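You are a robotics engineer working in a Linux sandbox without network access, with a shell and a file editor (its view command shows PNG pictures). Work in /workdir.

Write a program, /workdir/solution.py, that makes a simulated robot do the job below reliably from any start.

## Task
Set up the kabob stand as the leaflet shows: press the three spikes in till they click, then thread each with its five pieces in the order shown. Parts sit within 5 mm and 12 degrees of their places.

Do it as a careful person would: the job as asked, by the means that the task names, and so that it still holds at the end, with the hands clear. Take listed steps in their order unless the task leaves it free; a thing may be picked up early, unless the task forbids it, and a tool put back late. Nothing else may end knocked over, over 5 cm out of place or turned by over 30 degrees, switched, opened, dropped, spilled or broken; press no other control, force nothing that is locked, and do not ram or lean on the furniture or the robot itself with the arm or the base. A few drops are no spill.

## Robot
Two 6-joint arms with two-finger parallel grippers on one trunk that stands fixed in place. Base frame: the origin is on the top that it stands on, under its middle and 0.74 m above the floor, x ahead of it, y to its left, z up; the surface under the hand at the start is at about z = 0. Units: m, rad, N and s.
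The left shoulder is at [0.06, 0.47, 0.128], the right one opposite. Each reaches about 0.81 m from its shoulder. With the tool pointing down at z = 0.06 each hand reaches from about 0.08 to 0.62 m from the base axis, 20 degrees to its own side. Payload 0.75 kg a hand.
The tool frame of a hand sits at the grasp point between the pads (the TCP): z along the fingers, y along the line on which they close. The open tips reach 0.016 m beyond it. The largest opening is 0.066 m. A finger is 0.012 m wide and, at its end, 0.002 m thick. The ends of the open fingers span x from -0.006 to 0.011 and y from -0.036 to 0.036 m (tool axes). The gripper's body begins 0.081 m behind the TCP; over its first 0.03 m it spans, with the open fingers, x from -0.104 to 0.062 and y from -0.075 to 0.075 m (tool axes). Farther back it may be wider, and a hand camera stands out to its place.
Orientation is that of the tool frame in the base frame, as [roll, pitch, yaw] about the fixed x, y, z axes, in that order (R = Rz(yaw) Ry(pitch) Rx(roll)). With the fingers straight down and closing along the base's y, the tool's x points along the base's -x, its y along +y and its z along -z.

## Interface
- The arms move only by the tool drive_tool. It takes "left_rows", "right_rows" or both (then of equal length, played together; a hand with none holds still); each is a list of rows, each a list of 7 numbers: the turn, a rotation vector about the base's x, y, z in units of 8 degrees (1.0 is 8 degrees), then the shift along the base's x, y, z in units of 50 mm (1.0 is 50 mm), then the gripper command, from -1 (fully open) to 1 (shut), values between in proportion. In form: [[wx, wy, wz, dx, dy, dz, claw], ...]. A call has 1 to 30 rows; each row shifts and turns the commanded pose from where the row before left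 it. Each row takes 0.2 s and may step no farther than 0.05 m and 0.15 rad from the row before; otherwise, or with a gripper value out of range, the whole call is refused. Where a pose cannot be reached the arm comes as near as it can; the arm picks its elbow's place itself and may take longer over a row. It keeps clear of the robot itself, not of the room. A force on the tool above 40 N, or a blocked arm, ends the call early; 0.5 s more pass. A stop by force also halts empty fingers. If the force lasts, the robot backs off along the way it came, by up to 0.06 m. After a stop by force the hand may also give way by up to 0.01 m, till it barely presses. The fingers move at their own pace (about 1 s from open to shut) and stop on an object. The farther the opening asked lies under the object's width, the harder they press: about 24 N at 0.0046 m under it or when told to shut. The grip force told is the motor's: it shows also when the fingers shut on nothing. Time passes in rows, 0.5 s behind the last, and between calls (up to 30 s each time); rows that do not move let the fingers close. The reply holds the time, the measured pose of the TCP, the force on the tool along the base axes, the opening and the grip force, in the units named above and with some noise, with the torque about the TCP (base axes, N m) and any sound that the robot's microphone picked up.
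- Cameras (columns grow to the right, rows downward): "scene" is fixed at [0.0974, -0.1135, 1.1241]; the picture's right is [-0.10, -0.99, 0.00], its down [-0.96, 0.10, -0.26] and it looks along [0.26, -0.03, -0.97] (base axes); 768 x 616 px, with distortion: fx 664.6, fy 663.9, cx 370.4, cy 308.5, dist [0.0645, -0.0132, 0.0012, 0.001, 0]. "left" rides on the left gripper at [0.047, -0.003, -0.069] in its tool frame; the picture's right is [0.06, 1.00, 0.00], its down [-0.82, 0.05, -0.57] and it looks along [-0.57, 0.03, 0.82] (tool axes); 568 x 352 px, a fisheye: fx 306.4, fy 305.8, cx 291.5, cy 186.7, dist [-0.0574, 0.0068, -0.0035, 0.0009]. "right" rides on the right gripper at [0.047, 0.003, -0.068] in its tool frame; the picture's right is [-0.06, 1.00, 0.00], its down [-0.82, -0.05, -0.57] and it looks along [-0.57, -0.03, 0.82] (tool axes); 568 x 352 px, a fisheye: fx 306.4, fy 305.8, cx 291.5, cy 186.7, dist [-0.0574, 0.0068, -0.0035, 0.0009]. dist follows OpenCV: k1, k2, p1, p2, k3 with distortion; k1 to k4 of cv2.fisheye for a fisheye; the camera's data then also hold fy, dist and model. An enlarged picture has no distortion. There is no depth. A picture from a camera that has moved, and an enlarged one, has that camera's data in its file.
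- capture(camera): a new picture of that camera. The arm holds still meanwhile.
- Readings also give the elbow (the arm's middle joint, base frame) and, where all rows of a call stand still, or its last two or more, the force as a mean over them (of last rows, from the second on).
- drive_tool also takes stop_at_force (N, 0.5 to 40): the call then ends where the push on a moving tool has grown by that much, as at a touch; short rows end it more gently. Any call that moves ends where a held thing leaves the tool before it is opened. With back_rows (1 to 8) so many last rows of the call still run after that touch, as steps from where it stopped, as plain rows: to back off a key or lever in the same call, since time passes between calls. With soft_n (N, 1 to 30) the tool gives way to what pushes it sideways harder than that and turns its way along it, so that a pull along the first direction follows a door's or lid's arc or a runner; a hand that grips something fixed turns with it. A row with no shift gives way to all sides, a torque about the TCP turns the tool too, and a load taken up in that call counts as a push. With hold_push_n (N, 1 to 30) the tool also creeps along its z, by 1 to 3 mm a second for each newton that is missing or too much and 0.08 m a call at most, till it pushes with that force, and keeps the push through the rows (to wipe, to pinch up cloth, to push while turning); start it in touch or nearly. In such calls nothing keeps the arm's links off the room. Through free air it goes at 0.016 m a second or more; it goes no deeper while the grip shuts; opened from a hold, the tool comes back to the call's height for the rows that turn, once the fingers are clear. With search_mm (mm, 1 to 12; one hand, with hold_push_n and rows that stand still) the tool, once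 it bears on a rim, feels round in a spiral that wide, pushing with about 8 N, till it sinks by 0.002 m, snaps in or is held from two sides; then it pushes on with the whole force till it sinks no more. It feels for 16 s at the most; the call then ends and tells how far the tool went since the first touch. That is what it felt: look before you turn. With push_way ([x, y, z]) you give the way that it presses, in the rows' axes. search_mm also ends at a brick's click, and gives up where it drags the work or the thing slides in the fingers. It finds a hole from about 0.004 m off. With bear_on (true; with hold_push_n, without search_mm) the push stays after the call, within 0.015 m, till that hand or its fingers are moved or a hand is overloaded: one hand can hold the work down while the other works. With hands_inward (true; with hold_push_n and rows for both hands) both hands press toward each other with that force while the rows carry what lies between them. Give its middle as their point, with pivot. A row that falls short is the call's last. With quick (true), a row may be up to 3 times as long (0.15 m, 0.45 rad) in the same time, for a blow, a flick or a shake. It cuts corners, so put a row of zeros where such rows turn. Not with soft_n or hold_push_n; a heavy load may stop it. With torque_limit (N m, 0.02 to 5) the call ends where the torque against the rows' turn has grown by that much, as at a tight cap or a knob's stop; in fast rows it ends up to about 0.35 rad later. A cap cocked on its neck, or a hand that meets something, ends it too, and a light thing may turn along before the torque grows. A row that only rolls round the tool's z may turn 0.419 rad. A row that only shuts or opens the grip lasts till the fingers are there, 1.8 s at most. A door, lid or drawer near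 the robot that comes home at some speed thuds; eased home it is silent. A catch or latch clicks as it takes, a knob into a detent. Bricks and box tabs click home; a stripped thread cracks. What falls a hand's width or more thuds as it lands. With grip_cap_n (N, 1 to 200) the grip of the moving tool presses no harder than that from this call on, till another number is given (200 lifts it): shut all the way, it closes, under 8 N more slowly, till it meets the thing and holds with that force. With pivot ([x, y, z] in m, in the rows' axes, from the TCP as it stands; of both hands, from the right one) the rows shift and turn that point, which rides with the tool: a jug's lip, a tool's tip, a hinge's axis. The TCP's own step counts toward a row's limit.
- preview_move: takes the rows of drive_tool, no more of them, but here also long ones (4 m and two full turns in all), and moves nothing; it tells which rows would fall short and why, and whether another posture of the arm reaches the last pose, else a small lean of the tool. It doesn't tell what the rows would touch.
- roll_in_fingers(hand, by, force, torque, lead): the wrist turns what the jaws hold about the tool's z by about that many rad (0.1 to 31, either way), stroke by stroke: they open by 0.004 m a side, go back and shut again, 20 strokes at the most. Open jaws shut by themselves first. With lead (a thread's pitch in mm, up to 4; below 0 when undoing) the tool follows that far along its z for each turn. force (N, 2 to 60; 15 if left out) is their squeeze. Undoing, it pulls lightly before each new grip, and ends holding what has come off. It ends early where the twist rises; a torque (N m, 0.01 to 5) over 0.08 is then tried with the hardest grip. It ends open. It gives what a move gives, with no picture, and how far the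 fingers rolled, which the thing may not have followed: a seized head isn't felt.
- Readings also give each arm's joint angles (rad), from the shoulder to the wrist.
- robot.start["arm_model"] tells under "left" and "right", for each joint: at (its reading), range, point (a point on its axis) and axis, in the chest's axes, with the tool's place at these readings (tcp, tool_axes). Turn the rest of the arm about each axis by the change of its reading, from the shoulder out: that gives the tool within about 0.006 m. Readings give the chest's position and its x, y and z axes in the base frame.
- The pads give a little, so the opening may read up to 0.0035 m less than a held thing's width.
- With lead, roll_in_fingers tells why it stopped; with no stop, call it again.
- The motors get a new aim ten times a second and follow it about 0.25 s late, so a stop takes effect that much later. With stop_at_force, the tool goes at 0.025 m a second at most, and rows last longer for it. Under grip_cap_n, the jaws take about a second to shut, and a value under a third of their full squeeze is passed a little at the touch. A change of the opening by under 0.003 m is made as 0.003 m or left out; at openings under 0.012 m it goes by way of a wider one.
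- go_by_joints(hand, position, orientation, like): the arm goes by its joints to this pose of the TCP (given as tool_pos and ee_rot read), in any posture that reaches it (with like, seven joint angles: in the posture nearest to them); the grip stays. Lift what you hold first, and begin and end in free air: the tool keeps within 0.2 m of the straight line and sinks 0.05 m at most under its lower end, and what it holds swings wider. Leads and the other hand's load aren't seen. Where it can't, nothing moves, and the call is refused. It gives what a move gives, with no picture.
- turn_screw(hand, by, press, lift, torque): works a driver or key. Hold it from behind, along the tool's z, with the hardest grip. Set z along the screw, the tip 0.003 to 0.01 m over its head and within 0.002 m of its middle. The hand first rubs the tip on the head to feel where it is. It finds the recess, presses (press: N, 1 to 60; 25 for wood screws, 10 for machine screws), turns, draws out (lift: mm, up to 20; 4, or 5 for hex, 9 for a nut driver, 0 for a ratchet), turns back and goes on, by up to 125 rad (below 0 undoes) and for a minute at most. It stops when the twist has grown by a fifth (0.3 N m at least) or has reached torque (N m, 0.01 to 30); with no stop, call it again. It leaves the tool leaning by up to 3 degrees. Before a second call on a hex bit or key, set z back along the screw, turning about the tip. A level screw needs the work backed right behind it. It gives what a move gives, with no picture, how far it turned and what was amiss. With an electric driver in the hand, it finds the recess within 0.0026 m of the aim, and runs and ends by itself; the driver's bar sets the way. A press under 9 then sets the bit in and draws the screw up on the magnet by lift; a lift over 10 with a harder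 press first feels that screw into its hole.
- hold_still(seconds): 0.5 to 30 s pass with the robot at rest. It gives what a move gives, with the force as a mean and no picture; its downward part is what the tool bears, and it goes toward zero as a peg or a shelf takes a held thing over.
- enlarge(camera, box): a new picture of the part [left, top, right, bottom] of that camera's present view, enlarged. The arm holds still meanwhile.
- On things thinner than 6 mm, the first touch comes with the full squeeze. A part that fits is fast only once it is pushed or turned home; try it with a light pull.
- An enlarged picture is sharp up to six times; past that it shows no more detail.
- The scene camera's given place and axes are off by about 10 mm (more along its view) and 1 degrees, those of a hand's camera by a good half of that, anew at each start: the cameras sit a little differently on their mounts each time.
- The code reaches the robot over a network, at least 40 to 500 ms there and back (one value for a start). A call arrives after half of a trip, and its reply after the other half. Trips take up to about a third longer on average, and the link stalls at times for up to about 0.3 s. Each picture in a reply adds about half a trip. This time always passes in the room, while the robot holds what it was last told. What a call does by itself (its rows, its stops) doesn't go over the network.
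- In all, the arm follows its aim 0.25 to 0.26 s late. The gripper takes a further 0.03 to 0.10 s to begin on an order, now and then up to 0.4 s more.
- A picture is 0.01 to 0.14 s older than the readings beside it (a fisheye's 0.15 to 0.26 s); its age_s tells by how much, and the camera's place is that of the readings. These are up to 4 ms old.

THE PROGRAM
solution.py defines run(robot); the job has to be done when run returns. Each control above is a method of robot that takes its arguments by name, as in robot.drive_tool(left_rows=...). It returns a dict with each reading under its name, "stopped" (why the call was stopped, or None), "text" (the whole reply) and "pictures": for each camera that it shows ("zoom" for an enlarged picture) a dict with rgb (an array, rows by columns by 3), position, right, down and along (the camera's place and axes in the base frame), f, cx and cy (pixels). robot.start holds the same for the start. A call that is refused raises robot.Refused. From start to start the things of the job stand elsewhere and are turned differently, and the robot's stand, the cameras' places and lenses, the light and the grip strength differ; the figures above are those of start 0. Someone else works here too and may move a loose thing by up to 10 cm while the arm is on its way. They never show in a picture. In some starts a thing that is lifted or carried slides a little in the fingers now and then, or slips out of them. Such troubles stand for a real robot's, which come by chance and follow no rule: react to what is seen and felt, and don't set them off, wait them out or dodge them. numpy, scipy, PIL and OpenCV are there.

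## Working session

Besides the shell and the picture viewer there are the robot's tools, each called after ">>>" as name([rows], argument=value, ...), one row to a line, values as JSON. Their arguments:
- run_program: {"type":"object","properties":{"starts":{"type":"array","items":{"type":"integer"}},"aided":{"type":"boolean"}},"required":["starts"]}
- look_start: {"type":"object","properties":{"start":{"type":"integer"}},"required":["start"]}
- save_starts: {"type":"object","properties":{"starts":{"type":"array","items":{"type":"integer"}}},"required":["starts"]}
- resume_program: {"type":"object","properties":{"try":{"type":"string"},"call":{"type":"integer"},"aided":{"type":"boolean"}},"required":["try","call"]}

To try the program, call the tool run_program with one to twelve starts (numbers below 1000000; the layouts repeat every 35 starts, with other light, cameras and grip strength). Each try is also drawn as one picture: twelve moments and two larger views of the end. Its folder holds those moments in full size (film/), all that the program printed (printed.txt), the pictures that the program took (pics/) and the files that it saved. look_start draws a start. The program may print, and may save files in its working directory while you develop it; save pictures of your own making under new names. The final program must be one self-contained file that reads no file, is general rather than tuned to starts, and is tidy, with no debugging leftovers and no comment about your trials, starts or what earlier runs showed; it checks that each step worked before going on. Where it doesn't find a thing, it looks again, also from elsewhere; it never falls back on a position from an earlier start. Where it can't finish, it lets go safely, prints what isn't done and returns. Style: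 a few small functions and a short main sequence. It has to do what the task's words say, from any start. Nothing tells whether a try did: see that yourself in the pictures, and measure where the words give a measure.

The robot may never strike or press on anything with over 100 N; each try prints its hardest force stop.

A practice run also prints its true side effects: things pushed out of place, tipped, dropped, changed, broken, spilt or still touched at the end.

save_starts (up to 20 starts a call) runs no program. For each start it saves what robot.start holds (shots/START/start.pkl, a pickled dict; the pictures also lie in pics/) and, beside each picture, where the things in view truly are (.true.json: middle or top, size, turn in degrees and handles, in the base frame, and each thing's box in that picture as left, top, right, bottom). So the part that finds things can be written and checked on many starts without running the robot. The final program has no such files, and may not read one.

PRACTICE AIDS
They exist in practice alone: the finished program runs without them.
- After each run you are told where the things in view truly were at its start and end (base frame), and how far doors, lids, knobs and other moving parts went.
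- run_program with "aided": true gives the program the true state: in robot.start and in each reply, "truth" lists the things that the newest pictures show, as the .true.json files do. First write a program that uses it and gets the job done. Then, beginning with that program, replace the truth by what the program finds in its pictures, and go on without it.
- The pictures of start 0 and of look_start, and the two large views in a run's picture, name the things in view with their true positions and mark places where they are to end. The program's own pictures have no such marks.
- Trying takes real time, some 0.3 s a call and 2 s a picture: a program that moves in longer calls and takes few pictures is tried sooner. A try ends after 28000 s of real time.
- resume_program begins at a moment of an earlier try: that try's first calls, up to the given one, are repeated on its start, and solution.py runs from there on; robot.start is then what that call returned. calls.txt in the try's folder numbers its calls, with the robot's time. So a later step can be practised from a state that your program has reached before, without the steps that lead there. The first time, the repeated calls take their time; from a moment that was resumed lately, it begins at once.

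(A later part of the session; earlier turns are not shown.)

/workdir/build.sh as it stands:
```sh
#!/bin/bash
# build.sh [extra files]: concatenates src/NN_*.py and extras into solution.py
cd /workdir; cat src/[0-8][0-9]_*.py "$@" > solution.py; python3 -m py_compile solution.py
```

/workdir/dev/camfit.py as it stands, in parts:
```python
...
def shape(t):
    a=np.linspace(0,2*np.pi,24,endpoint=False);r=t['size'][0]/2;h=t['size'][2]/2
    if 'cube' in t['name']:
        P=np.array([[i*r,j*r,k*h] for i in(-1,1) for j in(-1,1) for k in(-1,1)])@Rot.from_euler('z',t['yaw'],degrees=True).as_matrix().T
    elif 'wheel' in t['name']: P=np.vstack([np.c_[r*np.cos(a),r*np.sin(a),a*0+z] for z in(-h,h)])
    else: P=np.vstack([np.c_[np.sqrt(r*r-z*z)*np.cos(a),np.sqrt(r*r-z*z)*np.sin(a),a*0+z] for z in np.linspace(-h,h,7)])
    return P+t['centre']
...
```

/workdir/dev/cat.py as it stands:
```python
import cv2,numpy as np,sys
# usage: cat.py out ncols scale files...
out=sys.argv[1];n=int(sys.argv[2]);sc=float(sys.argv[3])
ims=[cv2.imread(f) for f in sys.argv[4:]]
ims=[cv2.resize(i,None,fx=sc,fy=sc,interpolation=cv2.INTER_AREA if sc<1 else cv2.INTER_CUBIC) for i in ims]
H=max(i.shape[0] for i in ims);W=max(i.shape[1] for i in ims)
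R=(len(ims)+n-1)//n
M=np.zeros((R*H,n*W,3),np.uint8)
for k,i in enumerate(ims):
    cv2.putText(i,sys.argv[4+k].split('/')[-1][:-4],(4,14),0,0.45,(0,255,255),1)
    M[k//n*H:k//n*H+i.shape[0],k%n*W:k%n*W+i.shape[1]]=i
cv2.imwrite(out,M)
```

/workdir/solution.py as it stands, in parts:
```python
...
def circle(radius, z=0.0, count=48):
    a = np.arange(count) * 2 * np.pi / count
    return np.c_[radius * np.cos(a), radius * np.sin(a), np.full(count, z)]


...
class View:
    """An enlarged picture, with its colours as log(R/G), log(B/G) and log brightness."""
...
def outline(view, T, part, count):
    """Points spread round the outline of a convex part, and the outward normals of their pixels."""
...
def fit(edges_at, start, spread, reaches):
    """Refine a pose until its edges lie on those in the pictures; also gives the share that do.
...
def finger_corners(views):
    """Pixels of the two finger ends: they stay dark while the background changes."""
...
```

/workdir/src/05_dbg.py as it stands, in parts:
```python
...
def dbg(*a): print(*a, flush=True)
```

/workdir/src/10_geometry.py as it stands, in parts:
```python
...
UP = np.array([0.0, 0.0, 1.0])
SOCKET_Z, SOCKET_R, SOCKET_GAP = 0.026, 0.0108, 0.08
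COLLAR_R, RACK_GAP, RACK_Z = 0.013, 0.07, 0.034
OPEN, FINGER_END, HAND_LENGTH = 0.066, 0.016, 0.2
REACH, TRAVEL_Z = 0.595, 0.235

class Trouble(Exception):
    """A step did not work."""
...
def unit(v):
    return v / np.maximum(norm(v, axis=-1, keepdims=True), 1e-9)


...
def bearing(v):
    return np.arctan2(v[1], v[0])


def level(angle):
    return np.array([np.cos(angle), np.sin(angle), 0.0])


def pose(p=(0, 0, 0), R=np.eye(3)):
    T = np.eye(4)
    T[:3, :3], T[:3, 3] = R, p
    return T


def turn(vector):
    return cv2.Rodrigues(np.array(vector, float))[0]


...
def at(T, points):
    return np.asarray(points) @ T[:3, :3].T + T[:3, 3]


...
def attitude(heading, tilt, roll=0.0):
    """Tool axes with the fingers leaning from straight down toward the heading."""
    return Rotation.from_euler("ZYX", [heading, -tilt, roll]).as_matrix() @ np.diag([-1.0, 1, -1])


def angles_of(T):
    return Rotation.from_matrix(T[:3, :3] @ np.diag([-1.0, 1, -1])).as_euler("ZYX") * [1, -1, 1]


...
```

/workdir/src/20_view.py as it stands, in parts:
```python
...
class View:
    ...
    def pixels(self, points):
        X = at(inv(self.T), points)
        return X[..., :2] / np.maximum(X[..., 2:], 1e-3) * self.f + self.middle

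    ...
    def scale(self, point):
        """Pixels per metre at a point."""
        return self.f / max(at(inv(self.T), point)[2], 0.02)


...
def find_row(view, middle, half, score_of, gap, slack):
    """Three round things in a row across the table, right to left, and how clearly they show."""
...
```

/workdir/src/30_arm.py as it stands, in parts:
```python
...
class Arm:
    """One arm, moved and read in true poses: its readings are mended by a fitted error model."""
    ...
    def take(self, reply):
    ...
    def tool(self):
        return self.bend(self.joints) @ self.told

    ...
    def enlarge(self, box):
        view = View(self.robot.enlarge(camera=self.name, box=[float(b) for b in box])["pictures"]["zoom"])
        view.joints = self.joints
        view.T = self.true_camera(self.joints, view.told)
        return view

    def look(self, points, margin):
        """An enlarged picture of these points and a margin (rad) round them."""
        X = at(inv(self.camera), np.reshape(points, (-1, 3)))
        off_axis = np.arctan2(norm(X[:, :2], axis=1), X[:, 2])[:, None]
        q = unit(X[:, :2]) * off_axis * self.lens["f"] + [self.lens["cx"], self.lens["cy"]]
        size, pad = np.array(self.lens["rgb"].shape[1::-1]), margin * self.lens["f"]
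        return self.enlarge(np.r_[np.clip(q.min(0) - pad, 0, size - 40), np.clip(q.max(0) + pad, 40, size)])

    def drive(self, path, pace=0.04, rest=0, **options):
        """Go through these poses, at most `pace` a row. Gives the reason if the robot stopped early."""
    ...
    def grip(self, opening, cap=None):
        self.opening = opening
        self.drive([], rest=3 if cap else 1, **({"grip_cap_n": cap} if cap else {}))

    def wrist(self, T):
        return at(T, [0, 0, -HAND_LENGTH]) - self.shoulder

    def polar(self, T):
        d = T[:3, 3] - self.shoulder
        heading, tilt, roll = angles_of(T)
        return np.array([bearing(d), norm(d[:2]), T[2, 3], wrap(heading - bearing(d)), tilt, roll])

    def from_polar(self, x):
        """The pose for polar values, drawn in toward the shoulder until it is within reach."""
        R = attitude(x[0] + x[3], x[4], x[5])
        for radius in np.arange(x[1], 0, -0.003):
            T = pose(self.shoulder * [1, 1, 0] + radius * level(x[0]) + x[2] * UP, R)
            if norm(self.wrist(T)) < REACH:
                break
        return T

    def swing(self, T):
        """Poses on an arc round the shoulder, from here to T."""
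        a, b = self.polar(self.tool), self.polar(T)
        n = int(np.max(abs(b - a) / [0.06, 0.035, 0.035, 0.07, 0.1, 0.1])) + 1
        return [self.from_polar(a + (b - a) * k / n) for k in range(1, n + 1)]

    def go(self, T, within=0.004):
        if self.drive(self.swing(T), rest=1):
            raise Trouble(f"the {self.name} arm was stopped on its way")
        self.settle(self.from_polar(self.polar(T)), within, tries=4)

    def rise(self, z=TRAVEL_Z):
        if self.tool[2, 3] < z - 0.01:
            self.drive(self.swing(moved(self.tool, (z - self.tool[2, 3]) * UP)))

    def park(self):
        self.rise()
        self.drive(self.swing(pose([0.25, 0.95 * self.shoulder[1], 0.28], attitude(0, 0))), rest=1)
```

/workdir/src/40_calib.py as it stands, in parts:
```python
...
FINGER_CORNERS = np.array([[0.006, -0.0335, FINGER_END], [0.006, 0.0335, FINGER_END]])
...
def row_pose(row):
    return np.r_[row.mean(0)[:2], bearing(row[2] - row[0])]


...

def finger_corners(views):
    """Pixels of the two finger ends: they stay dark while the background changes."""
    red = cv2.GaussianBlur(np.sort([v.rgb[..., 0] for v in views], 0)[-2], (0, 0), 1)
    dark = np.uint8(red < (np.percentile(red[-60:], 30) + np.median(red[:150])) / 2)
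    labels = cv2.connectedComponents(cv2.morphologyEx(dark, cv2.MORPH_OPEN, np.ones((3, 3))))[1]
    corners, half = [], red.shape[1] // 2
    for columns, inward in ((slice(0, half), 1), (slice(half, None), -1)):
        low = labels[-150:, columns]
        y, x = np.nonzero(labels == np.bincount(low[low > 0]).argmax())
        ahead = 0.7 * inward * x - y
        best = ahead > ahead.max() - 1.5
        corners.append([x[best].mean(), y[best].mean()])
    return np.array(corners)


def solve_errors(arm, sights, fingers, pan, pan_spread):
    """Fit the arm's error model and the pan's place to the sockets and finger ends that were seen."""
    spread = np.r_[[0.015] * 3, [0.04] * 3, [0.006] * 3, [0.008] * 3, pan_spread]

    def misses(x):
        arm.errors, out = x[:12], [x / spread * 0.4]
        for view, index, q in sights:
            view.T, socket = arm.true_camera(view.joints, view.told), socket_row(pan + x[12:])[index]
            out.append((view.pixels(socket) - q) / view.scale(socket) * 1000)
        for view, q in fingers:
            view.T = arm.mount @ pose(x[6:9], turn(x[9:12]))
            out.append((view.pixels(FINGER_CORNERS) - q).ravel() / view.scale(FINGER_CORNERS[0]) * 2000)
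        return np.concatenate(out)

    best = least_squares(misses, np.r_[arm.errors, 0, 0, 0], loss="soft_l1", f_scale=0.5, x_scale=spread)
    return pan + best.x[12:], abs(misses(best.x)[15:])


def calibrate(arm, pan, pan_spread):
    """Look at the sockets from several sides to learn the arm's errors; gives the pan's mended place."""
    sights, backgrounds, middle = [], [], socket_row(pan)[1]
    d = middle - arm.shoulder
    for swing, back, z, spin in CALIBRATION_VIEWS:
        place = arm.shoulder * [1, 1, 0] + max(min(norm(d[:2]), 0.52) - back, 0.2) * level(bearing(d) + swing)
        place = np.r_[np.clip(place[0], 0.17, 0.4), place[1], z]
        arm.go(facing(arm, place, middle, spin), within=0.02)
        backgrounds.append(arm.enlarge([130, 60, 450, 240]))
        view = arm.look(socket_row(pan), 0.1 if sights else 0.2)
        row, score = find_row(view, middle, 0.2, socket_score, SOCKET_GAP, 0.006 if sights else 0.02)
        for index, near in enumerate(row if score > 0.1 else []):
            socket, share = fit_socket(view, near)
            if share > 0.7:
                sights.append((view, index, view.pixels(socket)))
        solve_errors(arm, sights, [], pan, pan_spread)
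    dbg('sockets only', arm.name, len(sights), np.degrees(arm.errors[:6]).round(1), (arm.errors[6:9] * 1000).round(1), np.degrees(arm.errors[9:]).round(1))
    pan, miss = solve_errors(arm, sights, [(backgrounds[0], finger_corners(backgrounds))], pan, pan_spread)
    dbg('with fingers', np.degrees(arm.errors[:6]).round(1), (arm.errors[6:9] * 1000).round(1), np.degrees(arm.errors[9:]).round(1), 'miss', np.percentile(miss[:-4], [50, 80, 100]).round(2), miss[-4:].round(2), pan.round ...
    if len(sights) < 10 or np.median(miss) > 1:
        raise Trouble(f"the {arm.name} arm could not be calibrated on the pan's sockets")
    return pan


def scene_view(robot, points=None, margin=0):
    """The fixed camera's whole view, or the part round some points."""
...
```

```bash
cd /workdir && cat > dev/load.py <<'E'
import json,glob,cv2,numpy as np,sys
sys.path.insert(0,'/workdir')
def pic(f):
    j=json.load(open(f[:-4]+'.json')); 
    j['rgb']=cv2.imread(f)[...,::-1].copy()
    return j
E
cat runs/008_start0/pics/007_zoom.json; echo; cat > dev/t.py <<'E'
import sys;sys.path.insert(0,'dev')
from load import *
from solution import *
out=[]
for s in (0,21,4):
    fs=sorted(glob.glob(f'runs/008_start{s}/pics/*zoom.png'))[1:]
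    for k in (0,16):
        g=fs[k:k+16:2]
        if len(g)<8: continue
        vs=[View(pic(f)) for f in g]
        c=finger_corners(vs)
        im=np.uint8(np.sort([v.rgb for v in vs],0)[-2])[...,::-1].copy()
        for p in c: cv2.circle(im,tuple(np.int32(p)),5,(0,0,255),1)
        cv2.imwrite(f'/tmp/f{s}_{k}.png',im);out.append(f'/tmp/f{s}_{k}.png')
import os;os.system('python3 dev/cat.py /tmp/m.png 3 0.7 '+' '.join(out))
E
python3 dev/t.py
```

```text
{"position": [0.2281, -0.2962, 0.3251], "right": [-0.6845, 0.7289, 0.0148], "down": [0.5096, 0.4641, 0.7245], "along": [0.5212, 0.5034, -0.6891], "f": 444.5, "cx": 287.2, "cy": 352.5, "age_s": 0.185}
```

View /tmp/m.png

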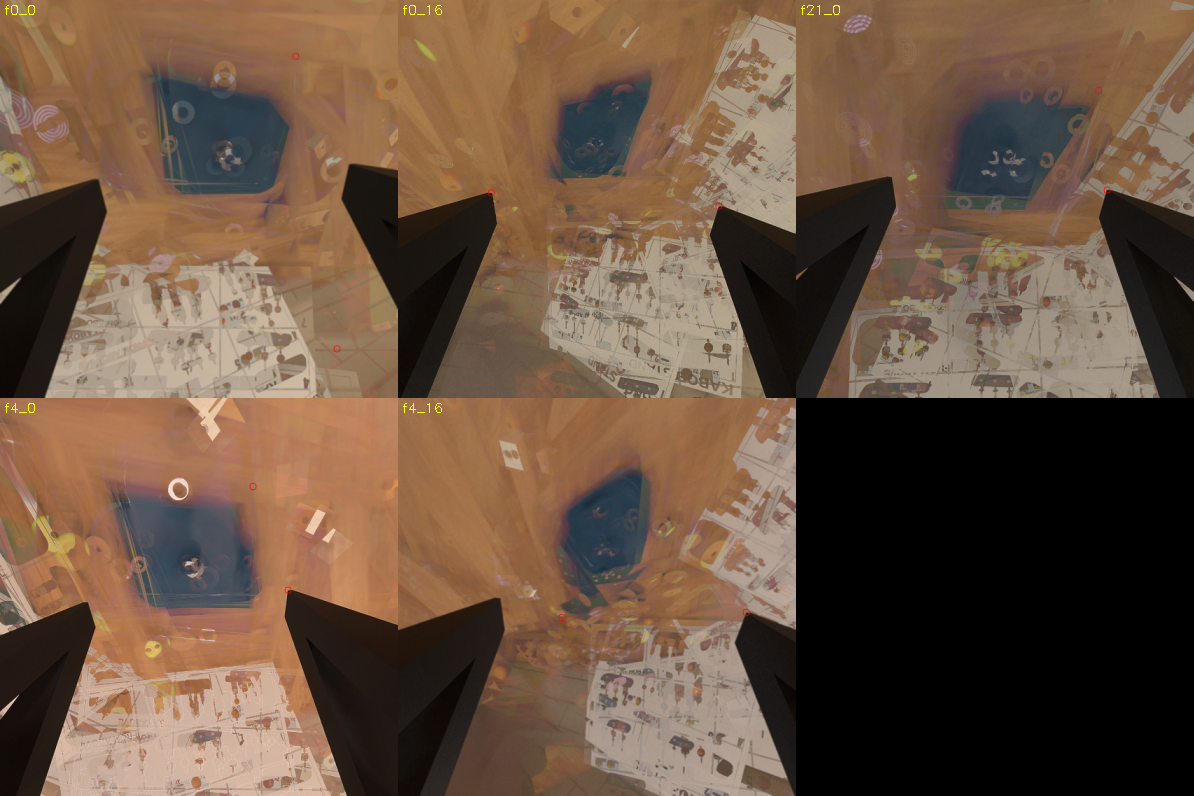

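```bash
cd /workdir && tail -5 runs/008_start21/calls.txt | cut -c1-600; ls runs/008_start21; cat dev/truths.py | head -20
```

```text
35 64.8 s enlarge
36 70.4 s drive_tool
37 70.7 s enlarge
38 71.2 s enlarge
39 76.3 s drive_tool
calls.txt
film
film.png
pics
printed.txt
solution.py
import json,pickle,numpy as np
for i in range(35):
    d=pickle.load(open(f'shots/{i}/start.pkl','rb'))
    T={}
    for c in ['scene','left','right']:
        for t in json.load(open(f'shots/{i}/pics/000_{c}.true.json'))['things']:
            T[(t['name'],tuple(t['centre']))]=t
    pan=[t for t in T.values() if 'pan' in t['name'] and 'paneer' not in t['name']]
    s=d['pictures']['scene']
    print(i,len(T),[ (p['centre'],p['yaw']) for p in pan],'cam',s['position'],s['f'],s['rgb'].shape,'L',d['left_tool_pos'],'R',d['right_tool_pos'],[t['name'][:5]+str(t['tilt']) for t in T.values() if t['tilt']],set(t['name'] for t in T.values())-{'iron drip pan','zucchini wheel','beef meatball','red onion wheel','paneer cube','yellow tomato'}, d['pictures']['left']['f'],d['pictures']['left']['rgb'].shape,d['arm_model']['left']['point'][0],d['chest position'])
```

```bash
cd /workdir && python3 - <<'E'
import re
s=open('src/40_calib.py').read()
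a=s.index('def finger_corners');b=s.index('def solve_errors')
s=s[:a]+'''def finger_corners(arm, views):
    """Pixels of the two finger ends: they stay dark while the background changes."""
    light = cv2.GaussianBlur(np.sort([v.rgb.max(2) for v in views], 0)[-2], (0, 0), 1)
    views[0].T = arm.mount @ pose(arm.errors[6:9], turn(arm.errors[9:]))
    corners, (y, x) = [], np.indices(light.shape)
    for (u, v), inward in zip(views[0].pixels(FINGER_CORNERS), (1, -1)):
        near = np.hypot(x - u, y - v) < 0.016 * views[0].scale(FINGER_CORNERS[0])
        dark = near & (light < np.percentile(light[near], [5, 60]).mean())
        labels = cv2.connectedComponents(cv2.morphologyEx(np.uint8(dark), cv2.MORPH_OPEN, np.ones((3, 3))))[1]
        finger = labels == np.bincount(labels[(labels > 0) & (y > v) & (inward * (x - u) < 0)], minlength=1).argmax()
        ahead = np.where(finger, 0.7 * inward * x - y, -np.inf)
        best = ahead > ahead.max() - 1.5
        corners.append([x[best].mean(), y[best].mean()])
    return np.array(corners)


'''+s[b:]
s=s.replace('finger_corners(backgrounds)','finger_corners(arm, backgrounds)').replace('[130, 60, 450, 240]','[110, 90, 470, 250]')
open('src/40_calib.py','w').write(s)
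s=open('src/30_arm.py').read()
s=s.replace('''        if self.drive(self.swing(T), rest=1):
            raise Trouble(f"the {self.name} arm was stopped on its way")''','''        if self.drive(self.swing(T), rest=1):
            raise Trouble(f"the {self.name} arm was stopped on its way: {self.reply['stopped']}")''')
open('src/30_arm.py','w').write(s)
E
cat > dev/exp2.py <<'E'


def run(robot):
    import os
    np.set_printoptions(suppress=True,linewidth=200)
    dbg(os.getcwd(), os.path.exists('/workdir/shots/0/start.pkl'))
    L,R=Arm(robot,'left'),Arm(robot,'right')
    for a in (L,R): a.rise(.26);a.park()
    v=scene_view(robot)
    row,sc=find_row(v,np.array([.4,0,SOCKET_Z]),.45,socket_score,SOCKET_GAP,.004)
    pan=row_pose(row)
    spread=[.015,.015,.03]
    log={'start':robot.start,'views':[]}
    try:
      for a in sorted((L,R),key=lambda a:abs(a.shoulder[1]-pan[1])):
        pan=calibrate(a,pan,spread);spread=[.001,.001,.003]
        log[a.name]=a.errors;log['pan']=pan
        side=np.sign(a.shoulder[1])
        for r,az,tilt in [(.4,-1.3,-.1),(.45,-.8,0),(.45,-.4,0),(.45,0,0),(.25,0,-.3),(.25,-.6,-.3),(.25,-1.3,-.3)]:
            a.go(a.from_polar([az*side,r,.31,0,tilt,0]),.02)
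            v=a.enlarge([0,0,568,352]);log['views'].append((a.name,v.T,v.f,v.middle,np.uint8(v.rgb)))
        a.park()
    except Trouble as e: dbg(e,a.reply['text'][:600])
    log['truth']=a.reply.get('truth')
    pickle.dump(log,open('log.pkl','wb'))
E
./build.sh dev/exp2.py
```

```text
(no output)
```

>>> run_program(starts=[21,0], aided=true)

```text
start 21: the program ran to its end; ended at 98 s after 53 calls; force stops 0; side effects: none; picture: runs/009_start21/film.png
truly, at the start (base frame, m): iron drip pan middle [0.398, 0.144, 0.013], turned -92.0 degrees; zucchini wheel middle [0.488, -0.063, 0.014], turned -97.0 degrees; beef meatball middle [0.588, 0.582, 0.016], turned 156.0 degrees; red onion wheel middle [0.255, 0.039, 0.009], turned 58.0 degrees; paneer cube middle [0.494, 0.336, 0.013], turned 14.0 degrees; yellow tomato middle [0.417, -0.305, 0.015], turned 32.0 degrees; red onion wheel middle [0.39, -0.135, 0.013], turned -88.0 degrees; paneer cube middle [0.479, 0.666, 0.013], turned -74.0 degrees; yellow tomato middle [0.134, -0.237, 0.015], turned 32.0 degrees; zucchini wheel middle [0.428, -0.045, 0.014], turned -101.0 degrees; beef meatball middle [0.42, 0.495, 0.028], turned -88.0 degrees; zucchini wheel middle [0.287, -0.226, 0.014], turned 128.0 degrees; beef meatball middle [0.257, 0.597, 0.028], turned -128.0 degrees; red onion wheel middle [0.671, -0.128, 0.009], turned 54.0 degrees; paneer cube middle [0.289, 0.658, 0.013], turned 118.0 degrees; yellow tomato middle [0.491, -0.121, 0.019], turned 75.0 degrees
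truly, at the end (base frame, m): iron drip pan middle [0.398, 0.144, 0.013], turned -92.0 degrees; zucchini wheel middle [0.488, -0.063, 0.014], turned -97.0 degrees; beef meatball middle [0.588, 0.582, 0.016], turned 156.0 degrees; red onion wheel middle [0.255, 0.039, 0.009], turned 58.0 degrees; paneer cube middle [0.494, 0.336, 0.013], turned 14.0 degrees; yellow tomato middle [0.417, -0.305, 0.015], turned 32.0 degrees; red onion wheel middle [0.39, -0.135, 0.013], turned -88.0 degrees; paneer cube middle [0.479, 0.666, 0.013], turned -74.0 degrees; yellow tomato middle [0.134, -0.237, 0.015], turned 32.0 degrees; zucchini wheel middle [0.428, -0.045, 0.014], turned -101.0 degrees; beef meatball middle [0.42, 0.495, 0.028], turned -88.0 degrees; zucchini wheel middle [0.287, -0.226, 0.014], turned 128.0 degrees; beef meatball middle [0.257, 0.597, 0.028], turned -128.0 degrees; red onion wheel middle [0.671, -0.128, 0.009], turned 54.0 degrees; paneer cube middle [0.289, 0.658, 0.013], turned 118.0 degrees; yellow tomato middle [0.491, -0.121, 0.019], turned 75.0 degrees
/workdir/runs/009_start21 True
sockets only left 24 [-0.  -0.1  0.   1.4 -1.  -0.1] [-1.   2.1 -4.4] [ 0.2 -0.1 -0.1]
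with fingers [-0.  -0.1 -0.   1.4 -1.1 -0. ] [-1.1  5.6 -3.3] [ 0.8 -0.1 -0.3] miss [0.19 0.31 0.68] [0.04 0.35 0.1  0.23] [0.3999 0.1409 1.5377]
the right arm was stopped on its way: stopped in row 19 (right hand): the arm was blocked (upper arm on something outside); the commanded pose is now the measured one t: 98.2
left_tool_pos: [0.2516, 0.4486, 0.2803]
left_ee_rot: [3.105, 0.017, -3.14]
left_wrist_force: [1.6, 0.0, 0.9]
left_wrist_torque: [0.03, 0.01, -0.02]
left_width: 0.066
left_grip_force: 0.0
left_joint angles: [0.15, -0.539, 0.0, 1.895, -0.038, 1.775, 0.143]
left_elbow: [-0.0423, 0.4851, 0.4159]
right_tool_pos: [0.2032, -0.205, 0.2167]
right_ee_rot: [2.576, 0.532, -2.754]
right_wrist_force: [3.2, 2.1, -0.4]
right_wrist_torque: [0.02, -0.04, -0.04]
right_width: 0.066
right_grip_force: 0.1
right_joint angles: [0.908, -0.625, 0.0, 2.344, 0.382, 0.74, 0.169]
right_elbow: [-0.018, -0.57, 0.4059

start 0: the program ran to its end; ended at 129 s after 83 calls; force stops 0; side effects: none; picture: runs/009_start0/film.png
truly, at the start (base frame, m): iron drip pan middle [0.347, -0.149, 0.013], turned -97.0 degrees; zucchini wheel middle [0.488, -0.413, 0.014], turned -97.0 degrees; beef meatball middle [0.32, 0.169, 0.028], turned -10.0 degrees; red onion wheel middle [0.525, -0.223, 0.009], turned 171.0 degrees; paneer cube middle [0.345, 0.253, 0.025], turned 145.0 degrees; yellow tomato middle [0.159, -0.189, 0.015], turned 128.0 degrees; red onion wheel middle [0.39, -0.485, 0.013], turned -88.0 degrees; paneer cube middle [0.4, 0.292, 0.013], turned 75.0 degrees; yellow tomato middle [0.583, -0.567, 0.015], turned 136.0 degrees; zucchini wheel middle [0.506, -0.328, 0.01], turned -60.0 degrees; beef meatball middle [0.42, 0.145, 0.028], turned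 -88.0 degrees; zucchini wheel middle [0.175, -0.271, 0.01], turned 61.0 degrees; beef meatball middle [0.48, 0.013, 0.018], turned -67.0 degrees; red onion wheel middle [0.14, -0.35, 0.009], turned -71.0 degrees; paneer cube middle [0.354, 0.043, 0.025], turned 138.0 degrees; yellow tomato middle [0.489, -0.532, 0.019], turned 109.0 degrees
truly, at the end (base frame, m): iron drip pan middle [0.347, -0.149, 0.013], turned -97.0 degrees; zucchini wheel middle [0.488, -0.413, 0.014], turned -97.0 degrees; beef meatball middle [0.32, 0.169, 0.028], turned -10.0 degrees; red onion wheel middle [0.525, -0.223, 0.009], turned 171.0 degrees; paneer cube middle [0.345, 0.253, 0.025], turned 145.0 degrees; yellow tomato middle [0.159, -0.189, 0.015], turned 128.0 degrees; red onion wheel middle [0.39, -0.485, 0.013], turned -88.0 degrees; paneer cube middle [0.4, 0.292, 0.013], turned 75.0 degrees; yellow tomato middle [0.583, -0.567, 0.015], turned 136.0 degrees; zucchini wheel middle [0.506, -0.328, 0.01], turned -60.0 degrees; beef meatball middle [0.42, 0.145, 0.028], turned -88.0 degrees; zucchini wheel middle [0.175, -0.271, 0.01], turned 61.0 degrees; beef meatball middle [0.48, 0.013, 0.018], turned -67.0 degrees; red onion wheel middle [0.14, -0.35, 0.009], turned -71.0 degrees; paneer cube middle [0.354, 0.043, 0.025], turned 138.0 degrees; yellow tomato middle [0.489, -0.532, 0.019], turned 109.0 degrees
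/workdir/runs/009_start0 True
sockets only right 24 [-0.1 -0.1 -0.  -0.7  1.   1.9] [-4.9  2.5  8.9] [ 0.1 -0.4 -0.1]
with fingers [-0.1 -0.2  0.  -0.7  0.9  1.4] [-5.1  3.8  9.3] [ 0.3 -0.5  0.1] miss [0.1  0.17 0.55] [0.03 0.06 0.03 0.18] [ 0.348  -0.1515  1.4494]
sockets only left 24 [-0.4 -0.1  0.8  2.7 -2.8  1.1] [ 0.3 -2.7  0.8] [ 0.2 -0.3 -0.3]
with fingers [-0.4  0.   0.6  2.7 -2.8  1.4] [ 0.1 -1.2  1. ] [ 0.4 -0.4 -0.2] miss [0.14 0.4  1.65] [0.01 0.07 0.13 0.11] [ 0.3493 -0.1537  1.4458]
```

```bash
cd /workdir && cat > dev/t.py <<'E'
import pickle,cv2,os,numpy as np
log=pickle.load(open('runs/009_start0/log.pkl','rb'))
out=[]
for k,(n,T,f,m,rgb) in enumerate(log['views']):
    cv2.imwrite(f'/tmp/{n}{k}.png',rgb[...,::-1]);out.append(f'/tmp/{n}{k}.png')
print(f,m,rgb.shape)
os.system('python3 dev/cat.py /tmp/m.png 4 0.6 '+' '.join(out[:3]+out[5:6]+out[7:10]+out[12:13]))
print(log['start']['arm_model']['left'])
E
python3 dev/t.py
```

```text
132.4 [283.8 283.8] (568, 568, 3)
{'at': [0.92572, 0.38083, 0.0, 1.09624, 0.00052, 1.6797, 0.91961], 'range': [[-3.05433, 3.05433], [-1.81514, 1.22173], [0.0, 0.0], [0.03491, 3.10669], [-3.05433, 3.05433], [-1.8326, 2.19911], [-3.05433, 3.05433]], 'point': [[0.06, 0.47, -0.048], [0.06, 0.47, 0.0], [0.06, 0.47, 0.0], [0.1603, 0.3367, 0.2564], [0.28, 0.1776, 0.2751], [0.3399, 0.0981, 0.2844], [0.3389, 0.0993, 0.1797]], 'axis': [[0.0, 0.0, -1.0], [0.799, 0.6013, 0.0], [0.0, 0.0, 0.0], [0.799, 0.6013, 0.0], [-0.5986, 0.7955, -0.0935], [0.7991, 0.6012, -0.0005], [0.0096, -0.0119, 0.9999]], 'slides': [False, False, False, False, False, False, False], 'tcp': [0.338, 0.1004, 0.0847], 'tool_axes': [[-0.9999, 0.0053, 0.0089], [0.0054, 0.9999, 0.0119], [-0.0088, 0.0119, -0.9999]]}
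```

View /tmp/m.png

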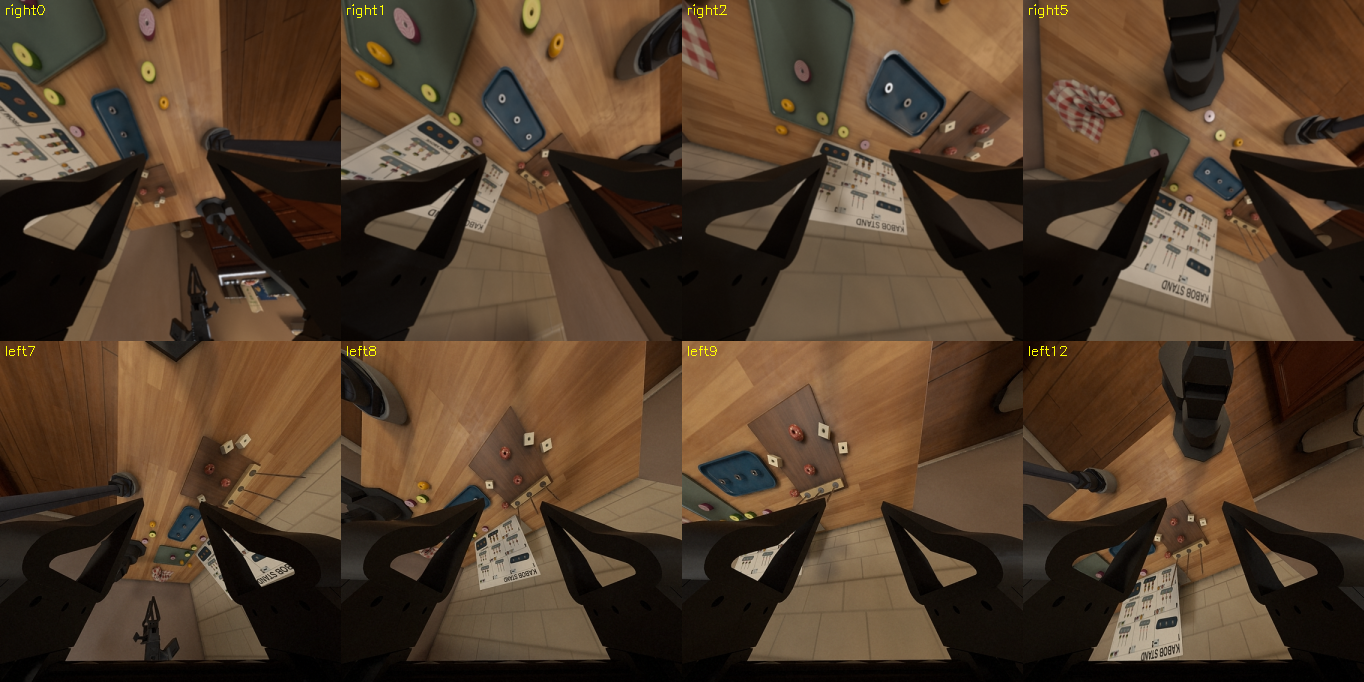

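```bash
cd /workdir && python3 - <<'E'
s=open('src/30_arm.py').read()
a=s.index('    def wrist(self, T)');b=s.index('    def polar(self')
s=s[:a]+'''    def leeway(self, T):
        """How far (m, roughly) a pose lies within what reach, wrist and the room behind the elbow allow."""
        wrist = at(T, [0, 0, -HAND_LENGTH]) - self.shoulder
        way, span = level(bearing(wrist)), norm(wrist)
        rise = np.arctan2(wrist[2], norm(wrist[:2])) + np.arccos(min(span / (2 * LINK), 1))
        forearm = unit(wrist - LINK * (way * np.cos(rise) + UP * np.sin(rise)))
        sticks_out = LINK * np.cos(rise + 0.2) * way[1] * np.sign(self.shoulder[1])
        return min(REACH - span, 0.1 - sticks_out, 0.2 * (2.1 - np.arccos(forearm @ T[:3, 2])),
                   wrist @ level(bearing(T[:3, 3] - self.shoulder)) - 0.1)

'''+s[b:]
a=s.index('    def from_polar');b=s.index('    def swing')
s=s[:a]+'''    def from_polar(self, x):
        """The pose for polar values, shifted toward or from the shoulder until the arm can take it."""
        R = attitude(x[0] + x[3], x[4], x[5])
        for shift in sorted(np.arange(-0.3, 0.3, 0.004), key=abs):
            T = pose(self.shoulder * [1, 1, 0] + (x[1] + shift) * level(x[0]) + x[2] * UP, R)
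            if self.leeway(T) > 0:
                return T
        raise Trouble(f"the {self.name} arm cannot take a pose")

'''+s[b:]
open('src/30_arm.py','w').write(s)
s=open('src/10_geometry.py').read()
s=s.replace('REACH, TRAVEL_Z = 0.595, 0.235','LINK, REACH, TRAVEL_Z = 0.303, 0.595, 0.235')
open('src/10_geometry.py','w').write(s)
E
cat > dev/restore.py <<'E'


def restore(robot, folder):
    np.set_printoptions(suppress=True,linewidth=200,precision=4)
    log=pickle.load(open(f'/workdir/runs/{folder}/log.pkl','rb'))
    robot.start=log['start']
    arms=Arm(robot,'left'),Arm(robot,'right')
    r=robot.hold_still(seconds=.5)
    for a in arms:
        a.errors=log.get(a.name,a.errors);a.take(r)
    return arms,log
def st(a,tag=''):
    r=a.reply
    dbg(tag,a.tool[:3,3].round(4),np.degrees(angles_of(a.tool)).round(1),'F',r[a.name+'_wrist_force'],'w',a.width,r[a.name+'_grip_force'],r['stopped'],[(k,v) for k,v in r.items() if 'sound' in k or 'heard' in k])
E
cat > dev/exp3.py <<'E'

def run(robot):
    (L,R),log=restore(robot,'009_start0')
    sp=np.array([.504,.075,.034]);h=bearing(sp-L.shoulder)
    for back,z,tilt in [(.12,.24,.5),(.07,.14,.7)]:
        L.go(pose(sp*[1,1,0]-back*level(h)+z*UP,attitude(h,tilt)))
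        st(L)
        v=L.look([sp,sp+.15*UP],.15)
        v=L.look([sp],.15)
    robot.capture(camera='left')
E
./build.sh dev/restore.py dev/exp3.py
```

```text
(no output)
```

>>> resume_program(try="009_start0", call=83)

```text
start 0: the program ran to its end; ended at 137 s after 10 calls; force stops 0; side effects: none; picture: runs/010_start0/film.png
truly, at the start (base frame, m): iron drip pan middle [0.347, -0.149, 0.013], turned -97.0 degrees; zucchini wheel middle [0.488, -0.413, 0.014], turned -97.0 degrees; beef meatball middle [0.32, 0.169, 0.028], turned -10.0 degrees; red onion wheel middle [0.525, -0.223, 0.009], turned 171.0 degrees; paneer cube middle [0.345, 0.253, 0.025], turned 145.0 degrees; yellow tomato middle [0.159, -0.189, 0.015], turned 128.0 degrees; red onion wheel middle [0.39, -0.485, 0.013], turned -88.0 degrees; paneer cube middle [0.4, 0.292, 0.013], turned 75.0 degrees; yellow tomato middle [0.583, -0.567, 0.015], turned 136.0 degrees; zucchini wheel middle [0.506, -0.328, 0.01], turned -60.0 degrees; beef meatball middle [0.42, 0.145, 0.028], turned -88.0 degrees; zucchini wheel middle [0.175, -0.271, 0.01], turned 61.0 degrees; beef meatball middle [0.48, 0.013, 0.018], turned -67.0 degrees; red onion wheel middle [0.14, -0.35, 0.009], turned -71.0 degrees; paneer cube middle [0.354, 0.043, 0.025], turned 138.0 degrees; yellow tomato middle [0.489, -0.532, 0.019], turned 109.0 degrees
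truly, at the end (base frame, m): iron drip pan middle [0.347, -0.149, 0.013], turned -97.0 degrees; zucchini wheel middle [0.488, -0.413, 0.014], turned -97.0 degrees; beef meatball middle [0.32, 0.169, 0.028], turned -10.0 degrees; red onion wheel middle [0.525, -0.223, 0.009], turned 171.0 degrees; paneer cube middle [0.345, 0.253, 0.025], turned 145.0 degrees; yellow tomato middle [0.159, -0.189, 0.015], turned 128.0 degrees; red onion wheel middle [0.39, -0.485, 0.013], turned -88.0 degrees; paneer cube middle [0.4, 0.292, 0.013], turned 75.0 degrees; yellow tomato middle [0.583, -0.567, 0.015], turned 136.0 degrees; zucchini wheel middle [0.506, -0.328, 0.01], turned -60.0 degrees; beef meatball middle [0.42, 0.145, 0.028], turned -88.0 degrees; zucchini wheel middle [0.175, -0.271, 0.01], turned 61.0 degrees; beef meatball middle [0.48, 0.013, 0.018], turned -67.0 degrees; red onion wheel middle [0.14, -0.35, 0.009], turned -71.0 degrees; paneer cube middle [0.354, 0.043, 0.025], turned 138.0 degrees; yellow tomato middle [0.489, -0.532, 0.019], turned 109.0 degrees
 [0.4151 0.1552 0.2409] [-41.7  28.6  -0.5] F [-2.1, 2.5, -1.5] w 0.0659 0.0 None []
 [0.4514 0.1218 0.1371] [-41.8  39.9   0.2] F [-1.4, 1.9, 0.4] w 0.0659 0.0 None []
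```

```bash
cd /workdir && cat runs/010_start0/calls.txt | tail -11 | tr '\n' ';'; python3 dev/cat.py /tmp/m.png 2 0.85 runs/010_start0/pics/*zoom.png
```

```text
83 129.2 s drive_tool;84 130.3 s hold_still;85 133.3 s drive_tool;86 134.1 s drive_tool;87 134.2 s enlarge;88 134.3 s enlarge;89 135.8 s drive_tool;90 136.6 s drive_tool;91 136.6 s enlarge;92 136.8 s enlarge;93 136.9 s capture;
```

View /tmp/m.png

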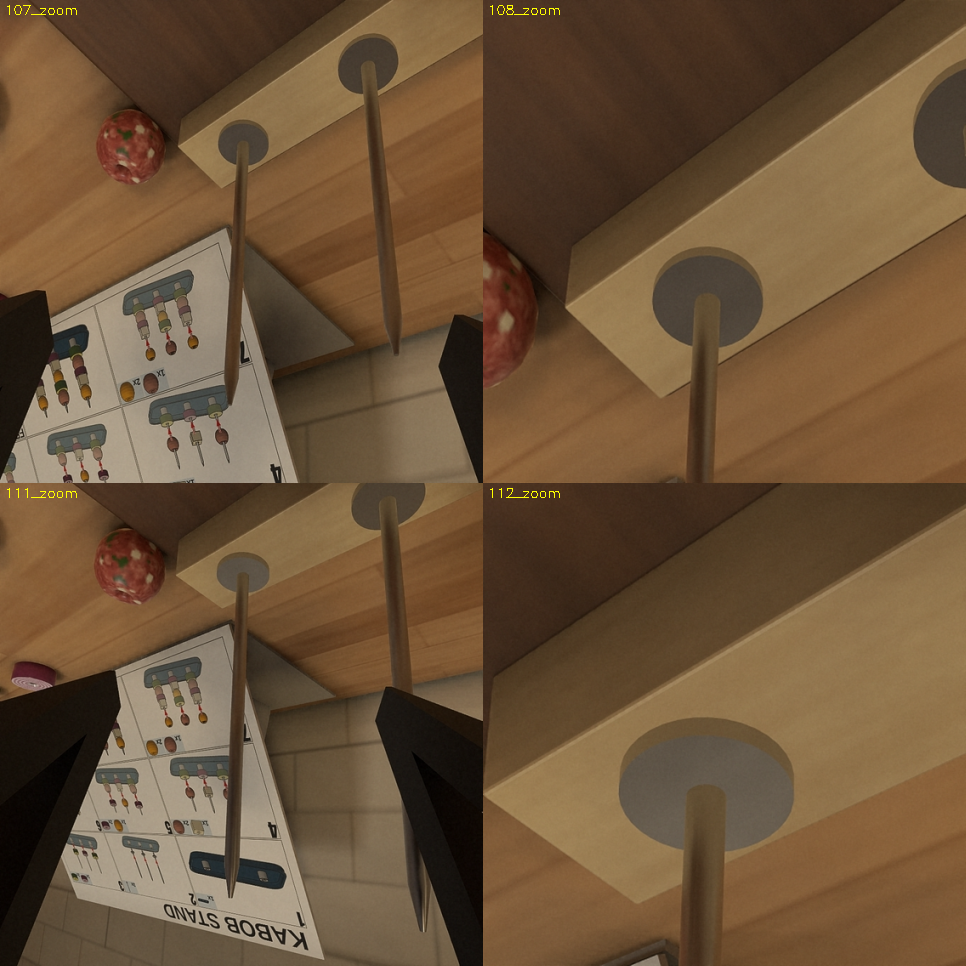

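```bash
cd /workdir && cat > dev/restore.py <<'E'

VIEWS=[]
_enl=Arm.enlarge
def _enlarge(self,box):
    v=_enl(self,box)
    VIEWS.append(dict(arm=self.name,T=v.T,tool=self.tool,width=self.width,f=v.f,cx=v.middle[0],cy=v.middle[1],png=cv2.imencode('.png',np.uint8(v.rgb))[1],t=self.reply['t']))
    v.index=len(VIEWS)-1
    return v
Arm.enlarge=_enlarge
def dump(): pickle.dump(VIEWS,open('views.pkl','wb'))
def restore(robot, folder):
    np.set_printoptions(suppress=True,linewidth=200,precision=4)
    log=pickle.load(open(f'/workdir/runs/{folder}/log.pkl','rb'))
    robot.start=log['start']
    arms=Arm(robot,'left'),Arm(robot,'right')
    r=robot.hold_still(seconds=.5)
    for a in arms:
        a.errors=log.get(a.name,a.errors);a.take(r)
    return arms,log
def st(a,tag=''):
    r=a.reply
    dbg(tag,a.tool[:3,3].round(4),np.degrees(angles_of(a.tool)).round(1),'F',r[a.name+'_wrist_force'],'w',a.width,r[a.name+'_grip_force'],r['stopped'] or '',*[l for l in r['text'].split('\n') if not l.startswith(('left_','right_','t:','chest'))])
def run(robot):
    try: main(robot)
    finally: dump()
E
cat >> dev/load.py <<'E'
import pickle
def views(run):
    import solution as S
    out=[]
    for d in pickle.load(open(f'/workdir/runs/{run}/views.pkl','rb')):
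        T=d['T']
        v=S.View(dict(rgb=cv2.imdecode(d['png'],1),f=d['f'],cx=d['cx'],cy=d['cy'],position=T[:3,3],right=T[:3,0],down=T[:3,1],along=T[:3,2]))
        v.tool,v.width,v.arm,v.t=d['tool'],d['width'],d['arm'],d['t'];v.extra=d;out.append(v)
    return out
def draw(v,pts=(),name='/tmp/a.png',col=(0,255,0),im=None):
    if im is None: im=np.uint8(v.rgb)[...,::-1].copy()
    for p in v.pixels(np.reshape(pts,(-1,3))):
        if abs(p).max()<3000: cv2.circle(im,tuple(np.int32(np.round(p*8))),9,col,-1,cv2.LINE_AA,3)
    if name: cv2.imwrite(name,im)
    return im
def mont(ims,n=3,sc=.7,name='/tmp/m.png'):
    ims=[cv2.resize(i,None,fx=sc,fy=sc,interpolation=cv2.INTER_AREA if sc<1 else cv2.INTER_CUBIC) for i in ims]
    H=max(i.shape[0] for i in ims);W=max(i.shape[1] for i in ims);R=(len(ims)+n-1)//n
    M=np.zeros((R*H,n*W,3),np.uint8)
    for k,i in enumerate(ims): M[k//n*H:k//n*H+i.shape[0],k%n*W:k%n*W+i.shape[1]]=i
    cv2.imwrite(name,M)
E
cat > dev/exp3.py <<'E'

def main(robot):
    (L,R),log=restore(robot,'009_start0')
    sp=np.array([.504,.075,.034]);h=bearing(sp-L.shoulder)
    for back,z,tilt in [(.12,.24,.5),(.07,.14,.7)]:
        L.go(pose(sp*[1,1,0]-back*level(h)+z*UP,attitude(h,tilt)))
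        st(L)
        v=L.look([sp,sp+.15*UP],.15)
        v=L.look([sp],.15)
    L.enlarge([0,0,568,352])
    L.grip(.02);L.enlarge([0,0,568,352]);L.grip(.066)
E
./build.sh dev/restore.py dev/exp3.py
```

```text
(no output)
```

>>> resume_program(try="009_start0", call=83)

```text
start 0: the program ran to its end; ended at 140 s after 13 calls; force stops 0; side effects: none; picture: runs/011_start0/film.png
truly, at the start (base frame, m): iron drip pan middle [0.347, -0.149, 0.013], turned -97.0 degrees; zucchini wheel middle [0.488, -0.413, 0.014], turned -97.0 degrees; beef meatball middle [0.32, 0.169, 0.028], turned -10.0 degrees; red onion wheel middle [0.525, -0.223, 0.009], turned 171.0 degrees; paneer cube middle [0.345, 0.253, 0.025], turned 145.0 degrees; yellow tomato middle [0.159, -0.189, 0.015], turned 128.0 degrees; red onion wheel middle [0.39, -0.485, 0.013], turned -88.0 degrees; paneer cube middle [0.4, 0.292, 0.013], turned 75.0 degrees; yellow tomato middle [0.583, -0.567, 0.015], turned 136.0 degrees; zucchini wheel middle [0.506, -0.328, 0.01], turned -60.0 degrees; beef meatball middle [0.42, 0.145, 0.028], turned -88.0 degrees; zucchini wheel middle [0.175, -0.271, 0.01], turned 61.0 degrees; beef meatball middle [0.48, 0.013, 0.018], turned -67.0 degrees; red onion wheel middle [0.14, -0.35, 0.009], turned -71.0 degrees; paneer cube middle [0.354, 0.043, 0.025], turned 138.0 degrees; yellow tomato middle [0.489, -0.532, 0.019], turned 109.0 degrees
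truly, at the end (base frame, m): iron drip pan middle [0.347, -0.149, 0.013], turned -97.0 degrees; zucchini wheel middle [0.488, -0.413, 0.014], turned -97.0 degrees; beef meatball middle [0.32, 0.169, 0.028], turned -10.0 degrees; red onion wheel middle [0.525, -0.223, 0.009], turned 171.0 degrees; paneer cube middle [0.345, 0.253, 0.025], turned 145.0 degrees; yellow tomato middle [0.159, -0.189, 0.015], turned 128.0 degrees; red onion wheel middle [0.39, -0.485, 0.013], turned -88.0 degrees; paneer cube middle [0.4, 0.292, 0.013], turned 75.0 degrees; yellow tomato middle [0.583, -0.567, 0.015], turned 136.0 degrees; zucchini wheel middle [0.506, -0.328, 0.01], turned -60.0 degrees; beef meatball middle [0.42, 0.145, 0.028], turned -88.0 degrees; zucchini wheel middle [0.175, -0.271, 0.01], turned 61.0 degrees; beef meatball middle [0.48, 0.013, 0.018], turned -67.0 degrees; red onion wheel middle [0.14, -0.35, 0.009], turned -71.0 degrees; paneer cube middle [0.354, 0.043, 0.025], turned 138.0 degrees; yellow tomato middle [0.489, -0.532, 0.019], turned 109.0 degrees
 [0.4151 0.1552 0.2409] [-41.7  28.6  -0.5] F [-2.1, 2.5, -1.5] w 0.0659 0.0  left joints allow a turn about the tool's z of: [2.967, -2.967]
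 [0.4526 0.1217 0.1389] [-41.2  40.6   0. ] F [0.4, 0.2, 1.7] w 0.0659 0.0  left joints allow a turn about the tool's z of: [2.967, -2.967]
```

```bash
cd /workdir && cat > src/25_spike.py <<'E'


def round_edges(view, T, profile, count):
    """Points on the two flanks of a turned part with this (z, radius) profile, and their normals."""
    side = unit(np.cross(UP, at(inv(T), view.T[:3, 3])))
    z = np.linspace(profile[0][0], profile[-1][0], count)
    radius = np.interp(z, *np.transpose(profile))
    points, normals = [], []
    for way in (side, -side):
        flank = np.outer(z, UP) + np.outer(radius, way)
        q = view.pixels(at(T, flank))
        normal = unit(np.gradient(q, axis=0)) @ [[0, -1], [1, 0]]
        points.append(flank)
        normals.append(normal * np.sign((normal * (view.pixels(at(T, flank + 0.001 * way)) - q)).sum()))
    return np.concatenate(points), np.concatenate(normals)


def spike_edges(view, T):
    """A spike's frame lies on top of its collar."""
    greyness = np.clip(view.hue[..., 1] - view.hue[..., 0], -0.8, 0)
    shaft = [(0.008, SHAFT_R), (SPIKE_LENGTH - 0.012, SHAFT_R)]
    point = [(SPIKE_LENGTH - 0.009, 0.75 * SHAFT_R), (SPIKE_LENGTH - 0.002, 0.2 * SHAFT_R)]
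    return [(view, view.hue, 0.12, *outline(view, T, circle(COLLAR_R), 40)),
            (view, view.hue, 0.12, *round_edges(view, T, shaft, 30)),
            (view, view.hue, 0.12, *round_edges(view, T, point, 5))]
E
sed -i 's/^COLLAR_R, RACK_GAP, RACK_Z = .*/COLLAR_R, SHAFT_R, SPIKE_LENGTH, RACK_GAP, RACK_Z = 0.013, 0.003, 0.148, 0.07, 0.036/' src/10_geometry.py; ./build.sh
cat > dev/t.py <<'E'
import sys;sys.path.insert(0,'dev')
from load import *
from solution import *
import solution as S
np.set_printoptions(suppress=True,precision=4)
V=views('011_start0')
for use in ([0,1,2,3],[0],[2],[0,1],[2,3]):
    T,sh=fit(lambda T:sum((spike_edges(V[k],T) for k in use),[]),pose([.506,.072,.036]),[.01]*3+[.05]*3,[.005,.003,.0015,.001])
    print(use,T[:3,3],T[:3,2],sh,at(T,[0,0,.148]))
    if len(use)==4:T0=T
T=T0
ims=[]
for k in (0,2,3):
    v=V[k]
    ims.append(draw(v,np.concatenate([at(T,e[3]) for e in spike_edges(v,T)]+[at(T,circle(.013,-.003,20))])))
v=V[2];q=v.pixels(at(T,[0,0,.14])).astype(int);c=ims[1][q[1]-50:q[1]+50,q[0]-50:q[0]+50];ims.append(cv2.resize(c,(568,568),interpolation=cv2.INTER_CUBIC))
for k in (4,5):
    v=V[k];im=np.uint8(np.clip(v.rgb*2,0,255))[...,::-1].copy()
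    for s in (1,-1):
        P=np.array([[.006,0,.016],[-.006,0,.016],[.006,.002,.016],[-.015,0,-.05],[.018,.0,-.05],[.018,.03,-.05]])+[0,v.width/2,0]
        q=v.pixels(at(v.tool,P*[1,s,1]));cv2.polylines(im,[cv2.convexHull(np.int32(q))],True,(0,255,0))
    ims.append(im)
mont(ims,3,.75)
E
python3 dev/t.py
```

```text
[0, 1, 2, 3] [0.5077 0.0693 0.0344] [-0.0168  0.0238  0.9996] 0.55181056 [0.5052 0.0728 0.1823]
[0] [0.5081 0.0698 0.0384] [-0.0056  0.0109  0.9999] 0.8546156 [0.5073 0.0714 0.1864]
[2] [0.5059 0.0704 0.0341] [0.0057 0.0056 1.    ] 0.8216518 [0.5067 0.0712 0.1821]
[0, 1] [0.508  0.069  0.0363] [ 0.0153 -0.001   0.9999] 0.6346886 [0.5103 0.0689 0.1843]
[2, 3] [0.5046 0.0719 0.0368] [-0.014   0.018   0.9997] 0.6031494 [0.5025 0.0746 0.1847]
```

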